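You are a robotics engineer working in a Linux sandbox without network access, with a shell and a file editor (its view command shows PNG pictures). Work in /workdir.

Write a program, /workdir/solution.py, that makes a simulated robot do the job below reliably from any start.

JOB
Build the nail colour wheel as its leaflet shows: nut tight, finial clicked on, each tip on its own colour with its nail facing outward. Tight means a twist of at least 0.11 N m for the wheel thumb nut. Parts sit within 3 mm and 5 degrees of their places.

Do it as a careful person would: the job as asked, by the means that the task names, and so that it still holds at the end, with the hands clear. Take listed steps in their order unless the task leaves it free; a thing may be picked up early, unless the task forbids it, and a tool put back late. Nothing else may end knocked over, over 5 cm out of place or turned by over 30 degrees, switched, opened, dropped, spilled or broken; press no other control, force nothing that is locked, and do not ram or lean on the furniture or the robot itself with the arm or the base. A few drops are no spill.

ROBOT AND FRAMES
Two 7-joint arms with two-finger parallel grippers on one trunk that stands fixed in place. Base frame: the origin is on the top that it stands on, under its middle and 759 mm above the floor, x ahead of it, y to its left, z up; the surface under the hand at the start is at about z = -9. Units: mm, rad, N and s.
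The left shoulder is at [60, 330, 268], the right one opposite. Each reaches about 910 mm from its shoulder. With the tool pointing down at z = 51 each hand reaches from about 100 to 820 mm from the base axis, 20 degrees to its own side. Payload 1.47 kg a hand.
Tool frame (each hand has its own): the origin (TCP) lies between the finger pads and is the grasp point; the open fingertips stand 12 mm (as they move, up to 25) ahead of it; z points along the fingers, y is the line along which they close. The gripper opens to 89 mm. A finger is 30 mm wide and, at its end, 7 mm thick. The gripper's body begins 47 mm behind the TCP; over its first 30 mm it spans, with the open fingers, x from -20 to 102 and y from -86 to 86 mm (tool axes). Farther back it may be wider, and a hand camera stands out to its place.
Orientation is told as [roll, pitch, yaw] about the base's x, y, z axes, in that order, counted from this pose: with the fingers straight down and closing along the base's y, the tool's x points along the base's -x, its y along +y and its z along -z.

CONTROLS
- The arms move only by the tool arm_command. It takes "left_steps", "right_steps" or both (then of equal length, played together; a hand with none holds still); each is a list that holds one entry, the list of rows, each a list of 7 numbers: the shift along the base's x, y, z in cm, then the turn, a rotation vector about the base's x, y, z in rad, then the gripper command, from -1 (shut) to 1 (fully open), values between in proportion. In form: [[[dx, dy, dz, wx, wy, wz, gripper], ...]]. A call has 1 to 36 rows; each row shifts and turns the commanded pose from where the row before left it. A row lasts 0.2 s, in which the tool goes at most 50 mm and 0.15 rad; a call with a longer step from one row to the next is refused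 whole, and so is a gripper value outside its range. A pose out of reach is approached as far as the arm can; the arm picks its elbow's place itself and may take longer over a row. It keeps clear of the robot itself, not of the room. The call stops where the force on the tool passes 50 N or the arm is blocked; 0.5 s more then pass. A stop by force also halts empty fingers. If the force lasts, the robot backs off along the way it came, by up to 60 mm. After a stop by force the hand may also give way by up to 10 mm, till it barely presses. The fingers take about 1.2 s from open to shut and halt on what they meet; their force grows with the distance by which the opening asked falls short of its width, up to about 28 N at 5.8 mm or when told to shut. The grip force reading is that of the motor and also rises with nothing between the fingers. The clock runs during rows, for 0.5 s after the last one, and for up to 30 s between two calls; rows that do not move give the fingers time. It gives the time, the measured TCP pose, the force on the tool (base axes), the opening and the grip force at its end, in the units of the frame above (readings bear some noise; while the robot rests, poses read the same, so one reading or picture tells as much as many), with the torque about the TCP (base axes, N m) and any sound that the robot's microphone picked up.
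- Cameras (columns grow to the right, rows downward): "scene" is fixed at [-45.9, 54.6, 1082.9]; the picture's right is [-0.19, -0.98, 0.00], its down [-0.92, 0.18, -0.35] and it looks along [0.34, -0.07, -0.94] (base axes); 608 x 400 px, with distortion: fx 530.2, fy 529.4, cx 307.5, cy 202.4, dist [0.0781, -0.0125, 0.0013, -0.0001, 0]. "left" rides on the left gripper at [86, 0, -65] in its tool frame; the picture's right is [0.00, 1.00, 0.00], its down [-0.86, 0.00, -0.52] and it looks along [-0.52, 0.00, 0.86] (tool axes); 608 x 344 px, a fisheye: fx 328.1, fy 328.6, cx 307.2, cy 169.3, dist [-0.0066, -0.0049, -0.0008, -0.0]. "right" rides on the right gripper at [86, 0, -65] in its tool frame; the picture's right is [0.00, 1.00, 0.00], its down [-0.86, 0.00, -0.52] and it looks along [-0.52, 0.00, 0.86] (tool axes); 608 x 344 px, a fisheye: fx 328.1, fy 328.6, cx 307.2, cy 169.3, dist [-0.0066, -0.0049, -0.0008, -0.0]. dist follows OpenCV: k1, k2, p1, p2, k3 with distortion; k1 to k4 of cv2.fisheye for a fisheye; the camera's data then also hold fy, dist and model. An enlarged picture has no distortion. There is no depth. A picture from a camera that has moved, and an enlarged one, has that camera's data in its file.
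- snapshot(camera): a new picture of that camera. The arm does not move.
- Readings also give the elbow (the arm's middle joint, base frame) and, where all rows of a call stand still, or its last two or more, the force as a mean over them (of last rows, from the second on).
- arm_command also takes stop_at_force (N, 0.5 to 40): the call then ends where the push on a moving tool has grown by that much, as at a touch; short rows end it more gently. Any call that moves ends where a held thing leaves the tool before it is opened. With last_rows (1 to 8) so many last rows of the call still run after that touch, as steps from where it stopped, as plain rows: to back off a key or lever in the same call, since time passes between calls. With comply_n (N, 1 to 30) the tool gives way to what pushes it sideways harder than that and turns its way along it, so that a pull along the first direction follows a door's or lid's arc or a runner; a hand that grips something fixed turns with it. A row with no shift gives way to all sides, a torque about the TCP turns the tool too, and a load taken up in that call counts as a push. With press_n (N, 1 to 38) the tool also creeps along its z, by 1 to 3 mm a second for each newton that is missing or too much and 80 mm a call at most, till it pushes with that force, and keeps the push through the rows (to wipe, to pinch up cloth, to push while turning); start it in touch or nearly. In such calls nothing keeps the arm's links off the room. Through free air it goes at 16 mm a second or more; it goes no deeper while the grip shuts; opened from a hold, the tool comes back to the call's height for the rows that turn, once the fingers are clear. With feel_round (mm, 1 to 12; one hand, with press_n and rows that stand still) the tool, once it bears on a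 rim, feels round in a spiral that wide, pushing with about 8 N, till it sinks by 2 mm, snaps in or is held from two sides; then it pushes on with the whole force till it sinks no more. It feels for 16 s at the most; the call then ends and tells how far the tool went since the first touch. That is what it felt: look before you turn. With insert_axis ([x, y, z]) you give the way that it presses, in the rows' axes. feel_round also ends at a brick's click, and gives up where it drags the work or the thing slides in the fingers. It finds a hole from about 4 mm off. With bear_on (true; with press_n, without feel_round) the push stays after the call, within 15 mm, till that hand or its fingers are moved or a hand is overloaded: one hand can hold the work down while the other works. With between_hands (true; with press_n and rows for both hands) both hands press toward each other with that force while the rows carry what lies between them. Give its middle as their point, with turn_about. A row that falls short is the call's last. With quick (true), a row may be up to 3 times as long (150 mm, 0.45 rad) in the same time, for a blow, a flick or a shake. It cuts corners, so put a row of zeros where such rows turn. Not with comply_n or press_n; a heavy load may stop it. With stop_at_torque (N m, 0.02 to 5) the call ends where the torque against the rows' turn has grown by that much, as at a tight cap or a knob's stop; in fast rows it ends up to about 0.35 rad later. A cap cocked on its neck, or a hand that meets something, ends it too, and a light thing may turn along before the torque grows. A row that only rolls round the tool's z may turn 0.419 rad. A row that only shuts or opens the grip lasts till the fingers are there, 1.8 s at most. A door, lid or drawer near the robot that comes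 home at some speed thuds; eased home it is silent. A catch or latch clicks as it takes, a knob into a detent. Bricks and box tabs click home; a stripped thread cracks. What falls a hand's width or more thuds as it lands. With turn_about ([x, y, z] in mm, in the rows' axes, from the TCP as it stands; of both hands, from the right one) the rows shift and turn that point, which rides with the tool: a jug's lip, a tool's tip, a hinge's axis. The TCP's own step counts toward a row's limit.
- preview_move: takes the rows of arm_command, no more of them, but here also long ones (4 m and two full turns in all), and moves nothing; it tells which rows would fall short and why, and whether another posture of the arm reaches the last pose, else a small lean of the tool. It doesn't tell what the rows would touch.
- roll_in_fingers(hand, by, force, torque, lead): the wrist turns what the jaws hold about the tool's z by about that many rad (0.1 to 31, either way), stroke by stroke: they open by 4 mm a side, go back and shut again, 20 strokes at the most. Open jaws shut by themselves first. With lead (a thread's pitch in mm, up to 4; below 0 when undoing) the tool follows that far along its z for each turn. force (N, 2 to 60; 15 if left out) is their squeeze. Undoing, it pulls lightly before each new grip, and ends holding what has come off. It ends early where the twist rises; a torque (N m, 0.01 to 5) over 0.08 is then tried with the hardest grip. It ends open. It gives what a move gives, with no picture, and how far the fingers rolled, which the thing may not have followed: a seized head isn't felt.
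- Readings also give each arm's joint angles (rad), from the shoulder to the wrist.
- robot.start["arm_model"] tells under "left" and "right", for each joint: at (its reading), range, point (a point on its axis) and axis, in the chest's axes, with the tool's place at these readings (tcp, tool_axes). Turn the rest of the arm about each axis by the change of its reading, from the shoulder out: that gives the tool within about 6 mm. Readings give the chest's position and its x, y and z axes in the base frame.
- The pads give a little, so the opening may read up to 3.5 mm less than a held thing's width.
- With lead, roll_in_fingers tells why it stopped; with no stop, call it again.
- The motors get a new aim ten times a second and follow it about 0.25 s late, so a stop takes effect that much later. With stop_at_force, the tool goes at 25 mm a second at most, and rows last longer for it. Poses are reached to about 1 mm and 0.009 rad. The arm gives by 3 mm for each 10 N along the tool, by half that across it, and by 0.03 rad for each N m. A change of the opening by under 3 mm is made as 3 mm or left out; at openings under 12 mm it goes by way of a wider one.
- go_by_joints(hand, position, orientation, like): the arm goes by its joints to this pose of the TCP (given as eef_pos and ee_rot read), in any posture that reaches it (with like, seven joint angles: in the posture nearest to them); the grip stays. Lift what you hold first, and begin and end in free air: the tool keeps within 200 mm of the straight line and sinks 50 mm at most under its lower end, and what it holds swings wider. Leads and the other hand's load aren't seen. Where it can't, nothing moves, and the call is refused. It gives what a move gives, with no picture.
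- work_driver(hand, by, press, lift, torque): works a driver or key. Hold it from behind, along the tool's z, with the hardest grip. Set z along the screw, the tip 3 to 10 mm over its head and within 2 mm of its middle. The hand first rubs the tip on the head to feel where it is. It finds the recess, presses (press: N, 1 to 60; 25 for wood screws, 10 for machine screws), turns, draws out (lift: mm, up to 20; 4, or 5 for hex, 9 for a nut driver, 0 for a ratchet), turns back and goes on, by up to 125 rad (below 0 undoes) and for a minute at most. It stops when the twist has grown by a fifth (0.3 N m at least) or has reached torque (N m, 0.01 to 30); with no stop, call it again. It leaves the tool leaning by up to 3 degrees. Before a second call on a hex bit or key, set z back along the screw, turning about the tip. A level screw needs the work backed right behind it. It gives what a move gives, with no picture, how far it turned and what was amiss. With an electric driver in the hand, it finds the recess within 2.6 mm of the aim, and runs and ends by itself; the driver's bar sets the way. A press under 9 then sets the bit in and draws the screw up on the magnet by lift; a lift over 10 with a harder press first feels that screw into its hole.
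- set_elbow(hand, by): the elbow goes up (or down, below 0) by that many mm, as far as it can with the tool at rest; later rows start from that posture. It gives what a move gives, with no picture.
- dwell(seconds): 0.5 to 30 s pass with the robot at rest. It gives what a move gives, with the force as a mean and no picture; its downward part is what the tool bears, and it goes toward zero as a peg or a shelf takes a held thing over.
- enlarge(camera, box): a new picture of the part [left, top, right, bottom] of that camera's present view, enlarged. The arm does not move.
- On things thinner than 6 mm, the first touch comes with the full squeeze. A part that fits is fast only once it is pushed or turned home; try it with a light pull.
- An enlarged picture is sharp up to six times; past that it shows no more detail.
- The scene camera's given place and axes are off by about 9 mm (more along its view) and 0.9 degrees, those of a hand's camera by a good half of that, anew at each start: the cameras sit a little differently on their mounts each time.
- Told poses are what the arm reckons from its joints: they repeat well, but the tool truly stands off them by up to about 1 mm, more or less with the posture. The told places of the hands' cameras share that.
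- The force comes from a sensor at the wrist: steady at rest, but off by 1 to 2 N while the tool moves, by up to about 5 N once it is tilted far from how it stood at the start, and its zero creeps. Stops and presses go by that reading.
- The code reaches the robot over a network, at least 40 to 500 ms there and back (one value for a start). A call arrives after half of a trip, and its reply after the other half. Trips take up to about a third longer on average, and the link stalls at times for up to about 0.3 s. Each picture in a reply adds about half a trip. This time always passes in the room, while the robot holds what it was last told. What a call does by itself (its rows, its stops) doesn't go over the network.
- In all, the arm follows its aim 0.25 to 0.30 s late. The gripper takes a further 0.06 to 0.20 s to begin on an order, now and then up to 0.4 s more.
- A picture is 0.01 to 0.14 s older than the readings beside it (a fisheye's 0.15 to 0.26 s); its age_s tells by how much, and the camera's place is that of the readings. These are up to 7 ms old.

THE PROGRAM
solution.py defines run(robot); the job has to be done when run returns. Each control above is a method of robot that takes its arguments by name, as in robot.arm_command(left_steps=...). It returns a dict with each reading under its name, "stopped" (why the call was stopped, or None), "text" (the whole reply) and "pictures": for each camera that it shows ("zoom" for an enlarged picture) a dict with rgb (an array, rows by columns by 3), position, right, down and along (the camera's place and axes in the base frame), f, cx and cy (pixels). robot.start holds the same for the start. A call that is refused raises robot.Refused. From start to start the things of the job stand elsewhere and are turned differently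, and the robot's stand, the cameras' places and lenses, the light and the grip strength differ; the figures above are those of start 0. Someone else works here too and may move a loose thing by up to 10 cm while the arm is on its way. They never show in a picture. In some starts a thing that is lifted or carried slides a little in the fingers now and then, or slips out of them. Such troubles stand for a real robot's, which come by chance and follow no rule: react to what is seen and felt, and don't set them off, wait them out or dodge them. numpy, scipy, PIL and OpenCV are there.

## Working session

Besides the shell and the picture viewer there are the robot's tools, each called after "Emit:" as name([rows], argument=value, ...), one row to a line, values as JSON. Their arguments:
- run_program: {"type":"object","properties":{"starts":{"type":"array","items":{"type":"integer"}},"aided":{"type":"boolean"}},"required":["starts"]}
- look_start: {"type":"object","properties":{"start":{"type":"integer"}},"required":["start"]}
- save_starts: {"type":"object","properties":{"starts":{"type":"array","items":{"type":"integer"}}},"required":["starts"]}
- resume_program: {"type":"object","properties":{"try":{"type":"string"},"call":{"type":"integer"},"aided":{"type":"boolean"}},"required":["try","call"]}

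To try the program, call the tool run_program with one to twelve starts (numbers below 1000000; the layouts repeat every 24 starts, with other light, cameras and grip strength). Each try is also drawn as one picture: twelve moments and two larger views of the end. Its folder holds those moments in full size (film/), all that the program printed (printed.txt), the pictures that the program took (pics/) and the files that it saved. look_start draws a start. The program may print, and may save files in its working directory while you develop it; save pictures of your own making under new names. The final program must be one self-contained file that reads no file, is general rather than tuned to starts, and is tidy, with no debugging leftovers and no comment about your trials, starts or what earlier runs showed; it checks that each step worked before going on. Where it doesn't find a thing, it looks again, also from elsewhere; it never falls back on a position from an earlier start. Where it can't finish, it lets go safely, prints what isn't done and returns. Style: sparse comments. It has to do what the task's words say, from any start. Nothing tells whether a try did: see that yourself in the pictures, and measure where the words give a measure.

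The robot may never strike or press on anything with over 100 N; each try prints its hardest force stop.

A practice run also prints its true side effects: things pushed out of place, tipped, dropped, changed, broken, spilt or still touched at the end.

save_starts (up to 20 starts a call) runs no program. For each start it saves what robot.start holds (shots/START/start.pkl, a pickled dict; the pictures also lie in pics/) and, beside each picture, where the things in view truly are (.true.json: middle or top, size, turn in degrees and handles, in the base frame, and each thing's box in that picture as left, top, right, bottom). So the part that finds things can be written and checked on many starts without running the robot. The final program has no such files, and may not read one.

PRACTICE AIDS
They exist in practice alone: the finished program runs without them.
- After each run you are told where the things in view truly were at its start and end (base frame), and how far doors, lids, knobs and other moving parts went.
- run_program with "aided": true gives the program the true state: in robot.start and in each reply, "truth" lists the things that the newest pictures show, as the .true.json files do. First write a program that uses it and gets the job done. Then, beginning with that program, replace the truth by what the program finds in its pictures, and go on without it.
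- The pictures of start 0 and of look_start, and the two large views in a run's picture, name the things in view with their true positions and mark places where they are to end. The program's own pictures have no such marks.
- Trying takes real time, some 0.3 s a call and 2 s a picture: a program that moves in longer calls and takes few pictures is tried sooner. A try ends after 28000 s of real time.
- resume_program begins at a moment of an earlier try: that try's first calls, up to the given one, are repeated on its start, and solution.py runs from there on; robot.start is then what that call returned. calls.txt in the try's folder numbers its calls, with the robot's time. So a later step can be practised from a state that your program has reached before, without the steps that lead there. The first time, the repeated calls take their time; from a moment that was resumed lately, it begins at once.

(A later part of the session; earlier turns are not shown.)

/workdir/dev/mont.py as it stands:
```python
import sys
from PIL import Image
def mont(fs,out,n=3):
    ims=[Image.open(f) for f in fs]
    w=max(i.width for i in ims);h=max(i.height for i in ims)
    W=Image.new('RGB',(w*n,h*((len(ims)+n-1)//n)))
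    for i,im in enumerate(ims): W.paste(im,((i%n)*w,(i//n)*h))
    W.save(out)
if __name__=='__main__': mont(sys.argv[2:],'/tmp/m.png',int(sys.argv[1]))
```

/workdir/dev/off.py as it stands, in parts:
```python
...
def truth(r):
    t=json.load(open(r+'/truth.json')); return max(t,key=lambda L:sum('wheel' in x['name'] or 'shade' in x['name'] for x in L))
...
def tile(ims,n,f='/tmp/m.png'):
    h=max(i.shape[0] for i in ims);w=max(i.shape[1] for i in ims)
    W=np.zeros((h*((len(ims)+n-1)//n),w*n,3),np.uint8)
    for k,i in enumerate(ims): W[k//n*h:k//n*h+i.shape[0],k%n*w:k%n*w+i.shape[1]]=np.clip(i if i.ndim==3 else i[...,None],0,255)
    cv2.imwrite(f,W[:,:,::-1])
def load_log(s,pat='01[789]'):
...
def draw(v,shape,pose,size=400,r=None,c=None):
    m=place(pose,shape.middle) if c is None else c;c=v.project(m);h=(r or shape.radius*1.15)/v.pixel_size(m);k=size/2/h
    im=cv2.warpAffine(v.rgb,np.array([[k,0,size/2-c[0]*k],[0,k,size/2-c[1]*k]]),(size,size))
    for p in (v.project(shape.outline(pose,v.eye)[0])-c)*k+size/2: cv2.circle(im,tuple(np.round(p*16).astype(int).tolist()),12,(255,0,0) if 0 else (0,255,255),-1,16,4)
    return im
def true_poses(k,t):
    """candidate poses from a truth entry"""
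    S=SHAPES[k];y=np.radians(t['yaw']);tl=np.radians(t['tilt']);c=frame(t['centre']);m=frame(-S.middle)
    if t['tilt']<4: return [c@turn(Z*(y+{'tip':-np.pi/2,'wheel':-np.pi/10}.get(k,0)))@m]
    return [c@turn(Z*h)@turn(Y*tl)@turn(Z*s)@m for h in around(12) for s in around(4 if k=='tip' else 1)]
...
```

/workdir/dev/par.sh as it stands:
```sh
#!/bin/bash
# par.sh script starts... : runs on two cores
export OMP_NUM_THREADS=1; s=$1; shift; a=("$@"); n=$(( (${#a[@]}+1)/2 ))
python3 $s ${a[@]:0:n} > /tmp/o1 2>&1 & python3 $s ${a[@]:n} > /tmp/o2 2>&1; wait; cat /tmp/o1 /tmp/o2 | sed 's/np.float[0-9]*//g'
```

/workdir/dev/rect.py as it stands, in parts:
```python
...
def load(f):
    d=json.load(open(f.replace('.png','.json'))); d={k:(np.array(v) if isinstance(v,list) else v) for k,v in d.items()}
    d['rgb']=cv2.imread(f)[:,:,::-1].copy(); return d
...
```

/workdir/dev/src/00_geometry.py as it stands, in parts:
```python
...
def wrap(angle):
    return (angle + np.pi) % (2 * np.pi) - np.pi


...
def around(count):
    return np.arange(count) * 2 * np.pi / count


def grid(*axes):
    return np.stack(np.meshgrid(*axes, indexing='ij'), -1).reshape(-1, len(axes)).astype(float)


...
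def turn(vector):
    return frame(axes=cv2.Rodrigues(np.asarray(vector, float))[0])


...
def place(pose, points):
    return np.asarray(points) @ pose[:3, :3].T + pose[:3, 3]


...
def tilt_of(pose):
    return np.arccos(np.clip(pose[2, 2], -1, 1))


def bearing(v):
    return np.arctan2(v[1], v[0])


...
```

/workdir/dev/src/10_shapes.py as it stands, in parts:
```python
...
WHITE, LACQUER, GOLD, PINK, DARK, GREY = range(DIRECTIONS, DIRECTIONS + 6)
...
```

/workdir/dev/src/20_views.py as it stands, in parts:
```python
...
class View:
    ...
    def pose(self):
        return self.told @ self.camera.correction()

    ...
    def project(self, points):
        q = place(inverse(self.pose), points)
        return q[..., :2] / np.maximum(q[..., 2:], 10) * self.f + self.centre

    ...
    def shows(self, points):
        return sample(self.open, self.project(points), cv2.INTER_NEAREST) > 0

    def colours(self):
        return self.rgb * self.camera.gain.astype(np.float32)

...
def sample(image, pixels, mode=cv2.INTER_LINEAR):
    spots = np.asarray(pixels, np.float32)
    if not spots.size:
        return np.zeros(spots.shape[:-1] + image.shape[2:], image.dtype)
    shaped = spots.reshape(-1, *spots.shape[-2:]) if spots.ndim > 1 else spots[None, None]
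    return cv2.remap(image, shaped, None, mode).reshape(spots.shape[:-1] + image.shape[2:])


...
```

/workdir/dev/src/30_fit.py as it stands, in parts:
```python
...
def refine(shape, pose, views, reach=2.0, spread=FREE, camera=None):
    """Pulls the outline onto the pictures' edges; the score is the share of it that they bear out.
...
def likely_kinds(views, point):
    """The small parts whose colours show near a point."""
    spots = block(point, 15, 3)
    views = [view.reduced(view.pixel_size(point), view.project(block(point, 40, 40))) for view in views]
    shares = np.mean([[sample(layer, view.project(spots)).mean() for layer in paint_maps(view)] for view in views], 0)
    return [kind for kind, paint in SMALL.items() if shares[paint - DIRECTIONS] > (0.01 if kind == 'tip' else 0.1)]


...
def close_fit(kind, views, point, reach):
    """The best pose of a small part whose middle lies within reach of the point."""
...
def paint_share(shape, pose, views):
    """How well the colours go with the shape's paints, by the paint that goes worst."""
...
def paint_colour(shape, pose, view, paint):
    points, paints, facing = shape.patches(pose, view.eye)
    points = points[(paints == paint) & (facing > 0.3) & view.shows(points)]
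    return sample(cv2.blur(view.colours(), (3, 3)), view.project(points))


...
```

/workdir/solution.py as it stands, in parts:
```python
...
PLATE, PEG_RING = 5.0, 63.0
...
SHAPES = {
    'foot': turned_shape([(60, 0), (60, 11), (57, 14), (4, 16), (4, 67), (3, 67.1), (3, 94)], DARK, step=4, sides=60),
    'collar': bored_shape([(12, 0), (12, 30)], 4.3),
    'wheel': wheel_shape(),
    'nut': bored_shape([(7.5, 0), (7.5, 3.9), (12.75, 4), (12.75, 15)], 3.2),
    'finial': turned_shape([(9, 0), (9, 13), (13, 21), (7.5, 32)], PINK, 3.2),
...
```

View /tmp/m.png

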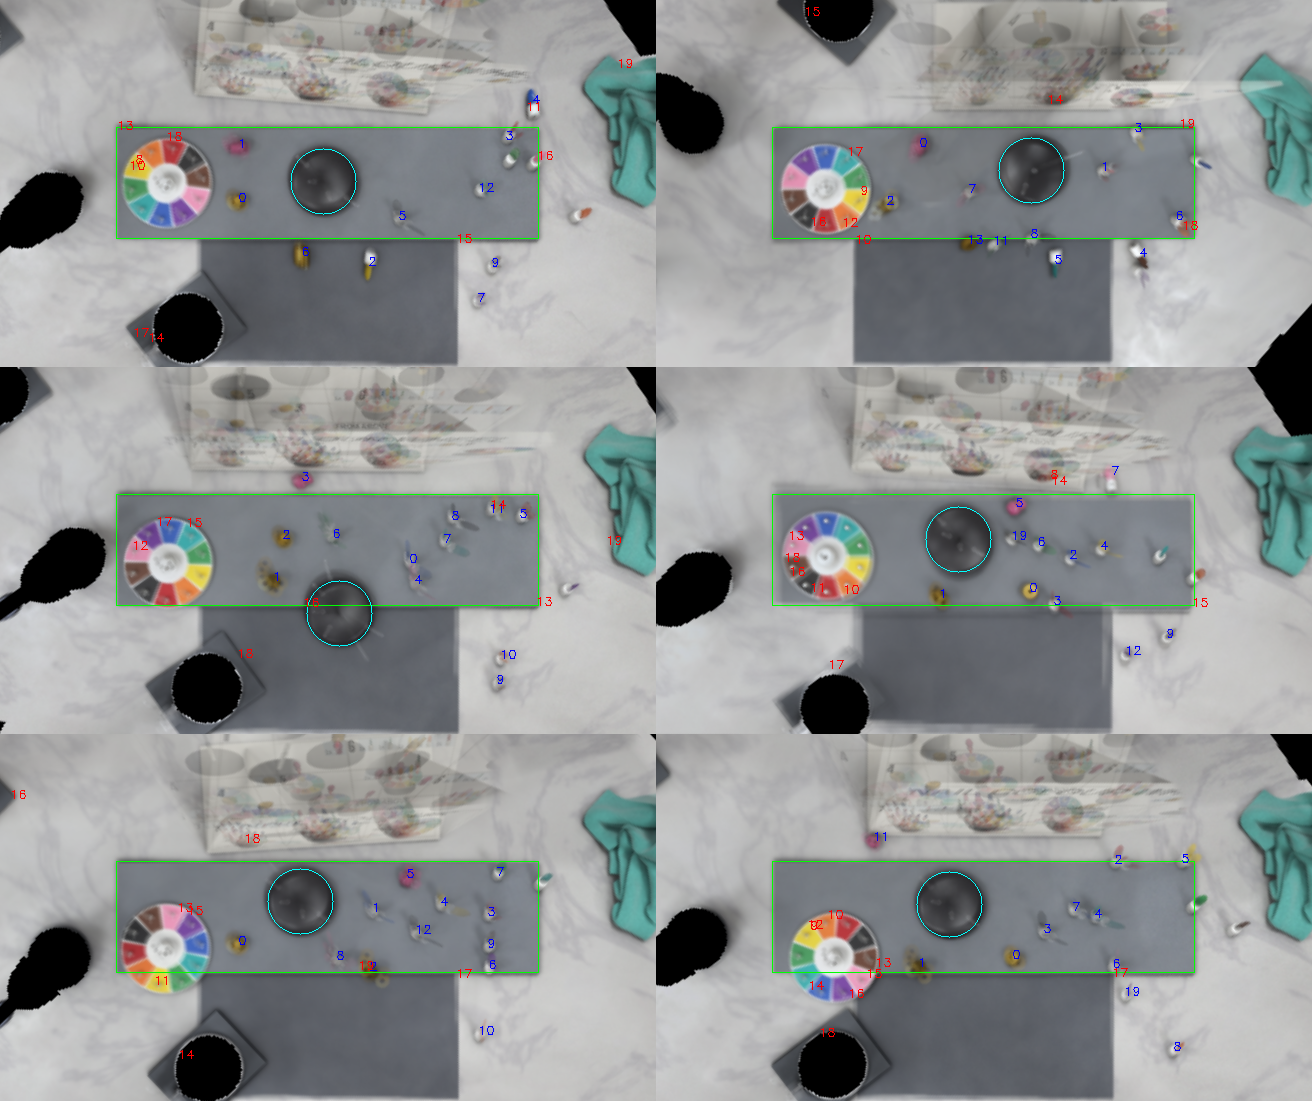

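```bash
cd /workdir && cat > dev/test_close.py <<'E'
exec(open('/workdir/dev/off.py').read())
for s in map(int,sys.argv[1:]):
    L,C,P,T=load_log(s);ims=[]
    for k,t,V in L[1:]:
        if k=='wheel':
            p=true_poses(k,t)[0]
            for r in (3,1): p=refine(SHAPES[k],p,V,r,camera=V[0].camera).pose
            for i,a in enumerate(around(10)):
                pts=place(p@turn(Z*a),grid([48,70],[-8,8],[PLATE]))
                c=np.median(np.vstack([sample(v.colours(),v.project(pts))[v.shows(pts)] for v in V]),0)
                print(i,c.round(),end=' ')
            print('white',np.median(np.vstack([paint_colour(SHAPES[k],p,v,WHITE) for v in V]),0))
        if k not in SMALL: continue
        t0=time.time();pt=np.array(t['centre'])+np.random.uniform(-5,5,3)
        kinds=likely_kinds(V,pt);F={q:close_fit(q,V,pt,10) for q in kinds};f=F[k]
        cols=[(np.median(paint_colour(SHAPES[k],f.pose,v,LACQUER),0).round(),np.median(paint_colour(SHAPES[k],f.pose,v,WHITE)).round()) for v in V] if k=='tip' else ''
        print(s,k,t['tilt'],{q:(round(g.score,2),round(float(paint_share(SHAPES[q],g.pose,V)),2)) for q,g in F.items()},(place(f.pose,SHAPES[k].middle)-t['centre']).round(1),round(np.degrees(tilt_of(f.pose))),round(np.degrees(wrap(bearing(f.pose[:3,0])+np.pi/2-np.radians(t['yaw']))),1),round(time.time()-t0,1),' '.join(f'{a.astype(int)}/{b:.0f}' for a,b in cols))
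        ims.append(draw(V[0],SHAPES[k],f.pose,190))
    tile(ims,7,f'/tmp/c{s}.png')
E
dev/par.sh dev/test_close.py 33 41; python3 dev/mont.py 1 /tmp/c33.png /tmp/c41.png
```

```text
0 [220. 192.  50.] 1 [ 67. 137.  85.] 2 [ 55. 148. 149.] 3 [ 59.  86. 163.] 4 [104.  68. 142.] 5 [215. 141. 170.] 6 [98. 71. 61.] 7 [54. 54. 55.] 8 [160.  49.  52.] 9 [211. 112.  54.] white [163.86 163.83 162.66]
33 tip 0 {'tip': ((0.52), 0.55)} [-0.2 -0.4  1.3] 0 0.1 1.2 [75 64 60]/124 [46 40 36]/87 [85 75 72]/118
33 tip 90 {'tip': ((0.58), 0.86)} [-0.7 -0.5  1.9] 90 90.7 1.2 [89 20 24]/145 [89 25 27]/144 [78 30 33]/126
33 tip 0 {'tip': ((0.62), 0.69)} [-0.2 -0.1  1.1] 0 1.1 1.2 [38 37 36]/82 [38 39 40]/126 [40 41 43]/138
33 tip 0 {'tip': ((0.6), 0.7)} [ 0.1 -0.4  1.1] 0 -1.0 1.2 [ 45  63 110]/144 [42 47 70]/94 [ 60  72 108]/126
33 tip 90 {'tip': ((0.72), 0.74)} [-0.4  0.1  1.3] 90 -90.2 1.2 [89 50 33]/151 [146  79  49]/169 [107  60  43]/186
33 tip 0 {'finial': ((0.18), 0.24), 'tip': ((0.6), 0.79)} [ 0.  -0.6  1.6] 0 -0.4 1.7 [99 69 77]/101 [153  94 112]/140 [159  98 123]/133
33 tip 0 {'tip': ((0.6), 0.68)} [0.7 0.1 1.3] 0 0.7 1.2 [65 42 84]/120 [77 57 95]/152 [69 60 74]/107
33 tip 0 {'collar': ((0.14), 0.22), 'nut': ((0.12), 0.22), 'tip': ((0.59), 0.76)} [0.5 0.3 0.7] 0 0.5 2.6 [100  94  50]/122 [153 131  35]/132 [99 89 48]/94
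33 tip 90 {'tip': ((0.63), 0.93)} [0.7 0.4 1.3] 90 -90.2 1.2 [ 51 113 115]/171 [ 46 130 129]/192 [ 40 113 112]/173
33 finial 79 {'finial': ((0.64), 0.91), 'tip': ((0.18), 0.79)} [-0.3  0.3  1.5] 79 -60.8 1.8 
33 nut 0 {'collar': ((0.21), 0.48), 'nut': ((0.65), 0.92), 'tip': ((0.13), 0.76)} [-0.6 -0.4  2. ] 0 -30.2 2.6 
33 tip 0 {'tip': ((0.59), 0.65)} [0.3 1.1 1.4] 0 -0.3 1.2 [49 93 61]/125 [62 75 64]/109 [ 71 104  80]/129
33 collar 90 {'collar': ((0.63), 0.91), 'nut': ((0.18), 0.91), 'tip': ((0.15), 0.1)} [0.8 0.5 1.7] 90 -92.2 2.6 
0 [242. 216.  74.] 1 [ 81. 156. 102.] 2 [ 67. 181. 182.] 3 [ 69. 105. 191.] 4 [121.  77. 164.] 5 [241. 155. 189.] 6 [107.  76.  66.] 7 [62. 62. 64.] 8 [184.  57.  62.] 9 [239. 132.  75.] white [221.99 223.38 221.68]
41 tip 0 {'tip': ((0.62), 0.84)} [-0.1  0.6  0.4] 0 0.0 1.2 [144  83  60]/150 [178  96  61]/194 [140  80  51]/151
41 tip 91 {'tip': ((0.7), 0.75)} [-0.4  0.1  0.5] 91 -95.2 1.2 [107  64 145]/224 [ 93  52 127]/207 [ 97  58 134]/208
41 tip 0 {'tip': ((0.71), 0.67)} [-0.4  0.4  0.7] 0 -0.5 1.3 [84 71 67]/177 [65 55 52]/112 [97 90 87]/152
41 tip 0 {'tip': ((0.71), 0.72)} [0.4 0.7 0.5] 0 0.0 1.3 [44 45 46]/165 [71 71 72]/168 [45 46 50]/164
41 tip 0 {'collar': ((0.14), 0.13), 'nut': ((0.15), 0.16), 'tip': ((0.66), 0.93)} [ 0.1 -0.2  0.8] 0 -0.4 2.6 [157 137  46]/158 [173 153  51]/148 [155 140  77]/158
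41 tip 0 {'tip': ((0.67), 0.84)} [-0.5 -0.5  0.7] 0 0.4 1.2 [ 55  70 114]/201 [ 51  72 119]/147 [ 59  70 105]/173
41 tip 0 {'finial': ((0.18), 0.19), 'tip': ((0.63), 0.77)} [ 0.5 -0.2  1. ] 0 -0.1 1.8 [157 103 123]/149 [155  95 118]/175 [147 110 124]/151
41 tip 0 {'tip': ((0.66), 0.81)} [-0.   0.4  0.6] 0 -0.2 1.2 [ 44 115 115]/144 [ 85 116 115]/161 [ 52 128 130]/159
41 nut 0 {'collar': ((0.26), 0.48), 'nut': ((0.7), 0.91), 'tip': ((0.14), 0.83)} [-0.5  0.1  0.6] 0 49.9 2.6 
41 collar 0 {'collar': ((0.75), 0.78), 'nut': ((0.28), 0.86), 'tip': ((0.16), 0.0)} [-0.2  0.2  0. ] 0 173.7 2.6 
41 tip 0 {'tip': ((0.69), 0.8)} [-0.  -0.4  0.8] 0 -0.5 1.3 [72 98 76]/160 [ 63 116  80]/200 [ 59 122  77]/159
41 tip 0 {'tip': ((0.65), 0.81)} [ 0.1 -0.5  0.7] 0 -0.1 1.2 [110  38  42]/118 [126  57  62]/162 [100  54  56]/142
41 finial 112 {'finial': ((0.64), 0.87), 'tip': ((0.14), 0.5)} [0.  0.1 0.3] 112 136.3 1.8 
```

View /tmp/m.png

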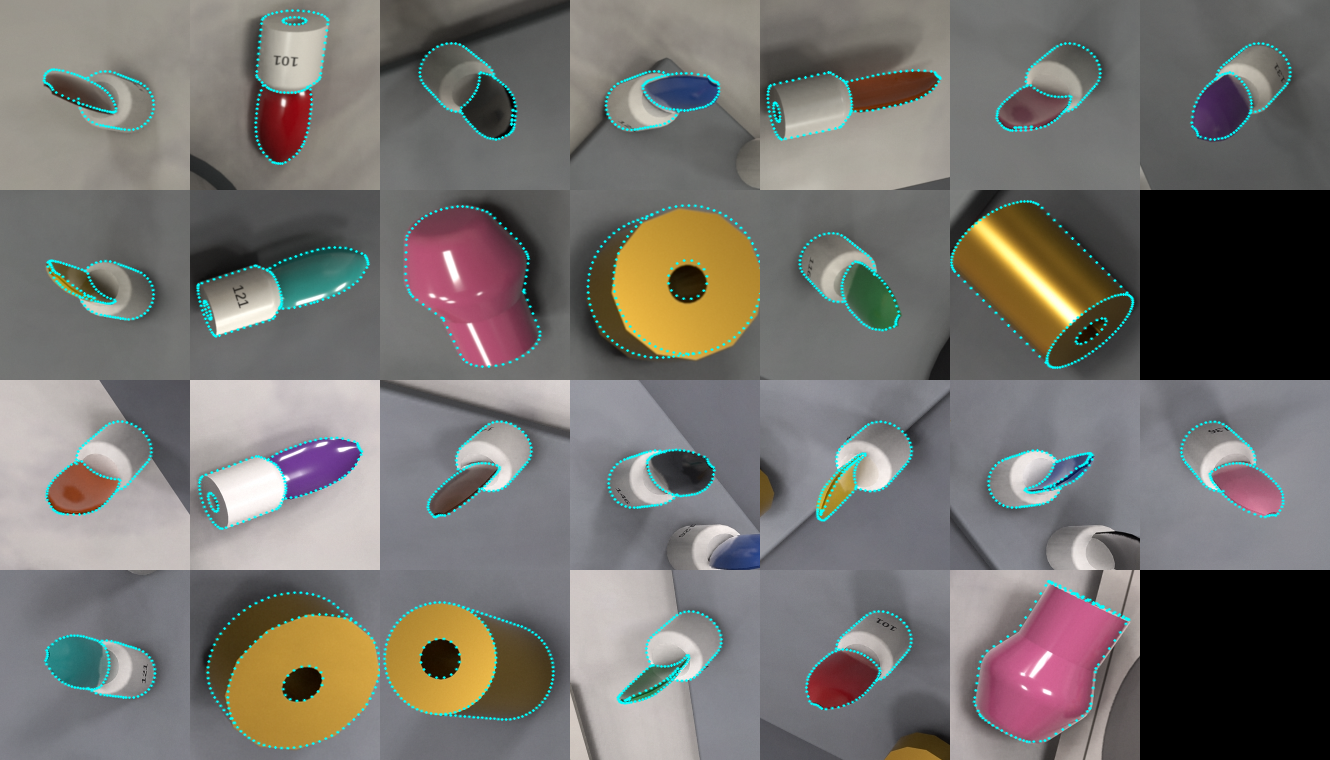

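```bash
cd /workdir && grep -l roll_in runs/*/solution.py; grep -h -i "roll\|twist" runs/00[345]*/printed.txt | cut -c1-420 | head -14; echo; grep -h roll runs/00[345]*/calls.txt | cut -c1-200 | head; echo; cat runs/017_start33/printed.txt | tail -5; python3 - <<'E'
import json
T=json.load(open('/workdir/runs/017_start33/truth.json'))[1]
for t in T:
    if 'nut' in t['name'] or t['tilt']==90: print(t)
E
```

```text
runs/008_start15/solution.py
runs/009_start15/solution.py


done 16 223
{'name': 'wheel collar', 'centre': [461.0, 459.0, 11.0], 'size': [24.0, 23.0, 30.0], 'yaw': 34.0, 'tilt': 90, 'foot_top_z': [-4.0, 26.0]}
{'name': 'shade tip', 'centre': [88.0, 6.0, 9.0], 'size': [18.0, 18.0, 50.0], 'yaw': 132.0, 'tilt': 90, 'foot_top_z': [-4.0, 21.0]}
{'name': 'shade tip', 'centre': [128.0, 182.0, 9.0], 'size': [18.0, 18.0, 50.0], 'yaw': -141.0, 'tilt': 90, 'foot_top_z': [-2.0, 19.0]}
{'name': 'shade tip', 'centre': [236.0, 285.0, 9.0], 'size': [18.0, 18.0, 50.0], 'yaw': 38.0, 'tilt': 90, 'foot_top_z': [-4.0, 21.0]}
{'name': 'wheel thumb nut', 'centre': [527.0, 362.0, 15.0], 'size': [26.0, 25.0, 15.0], 'yaw': -139.0, 'tilt': 0, 'foot_top_z': [8.0, 23.0]}
```

```bash
cd /workdir && cut -c1-700 runs/009_start15/printed.txt | head -20; grep -n -A14 "def run" runs/009_start15/solution.py | cut -c1-200; cut -c1-160 runs/009_start15/calls.txt | tail -8
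```

```text
   >> fingers rolled: 17.104 | strokes: 6
roll t 165.2 [241.4, -42.8, 98.7] [0.003, -0.016, 1.597] F [0.0, 0.1, 0.3] M [-0.02, 0.0, -0.01] gap 38.2 0.1
   truth [('mb nut', [241.0, -43.0, 78.0], 58.0, 0)]
   truth [('l foot', [241.0, -43.0, 46.0], -2.0, 0)]
   truth [(' wheel', [241.0, -43.0, 56.0], 18.0, 0)]
   >> fingers rolled: 15.708 | strokes: 6
roll t 228.3 [240.9, -43.2, 96.5] [-0.014, -0.016, 1.588] F [0.0, 0.1, 0.2] M [-0.02, 0.01, -0.01] gap 38.2 0.2
   truth [('mb nut', [241.0, -42.0, 76.0], -125.0, 0)]
   truth [('l foot', [241.0, -42.0, 46.0], -2.0, 0)]
   truth [(' wheel', [241.0, -43.0, 56.0], 18.0, 0)]
   >> fingers rolled: 4.311 | strokes: 4 | stopped: the twist at the wrist rose to the torque asked for
roll t 264.5 [241.0, -42.7, 95.0] [-0.003, 0.019, -2.079] F [0.2, 0.2, 0.2] M [-0.02, 0.04, -0.01] gap 37.1 0.1
   truth [('mb nut', [241.0, -43.0, 75.0], -38.0, 0)]
   truth [('l foot', [241.0, -43.0, 46.0], -3.0, 0)]
   truth [(' wheel', [241.0, -43.0, 56.0], 18.0, 0)]
   >> fingers rolled: 0.0 | strokes: 2 | stopped: the twist at the wrist rose to the torque asked for
roll t 276.9 [240.8, -42.8, 93.9] [-0.002, 0.019, -2.079] F [0.1, 0.1, 0.3] M [-0.02, 0.03, 0.01] gap 38.2 0.0
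   truth [('mb nut', [241.0, -43.0, 75.0], -41.0, 0)]
   truth [('l foot', [241.0, -43.0, 46.0], -3.0, 0)]
   truth [(' wheel', [241.0, -43.0, 56.0], 18.0, 0)]
53:def run(robot):
54-    b=B(robot); h='right'; Z=(0,0,0); FP=np.array([241,-43,70.]); b.yaw[h]=2*np.pi-1.189
55-    b.rel(h,(0,0,10),gap=38,still=4)
56-    b.go(h,[241,-43,125],3.); b.go(h,[241,-43,101])
57-    for i in range(4):
58-        r=b.upd(robot.roll_in_fingers(hand=h,by=31,lead=1.0,torque=0.14)); b.show(h,'roll'); b.T('nut'); b.T('foot',0); b.T('shade wheel',0)
59-    b.zoom('left',FP+[0,0,30],51)
60-    b.rel(h,(0,0,80),2,gap=40)
64 228.3 s roll_in_fingers
65 228.4 s snapshot
66 264.5 s roll_in_fingers
67 264.8 s snapshot
68 276.9 s roll_in_fingers
69 277.0 s snapshot
70 277.2 s enlarge
71 278.4 s arm_command
```

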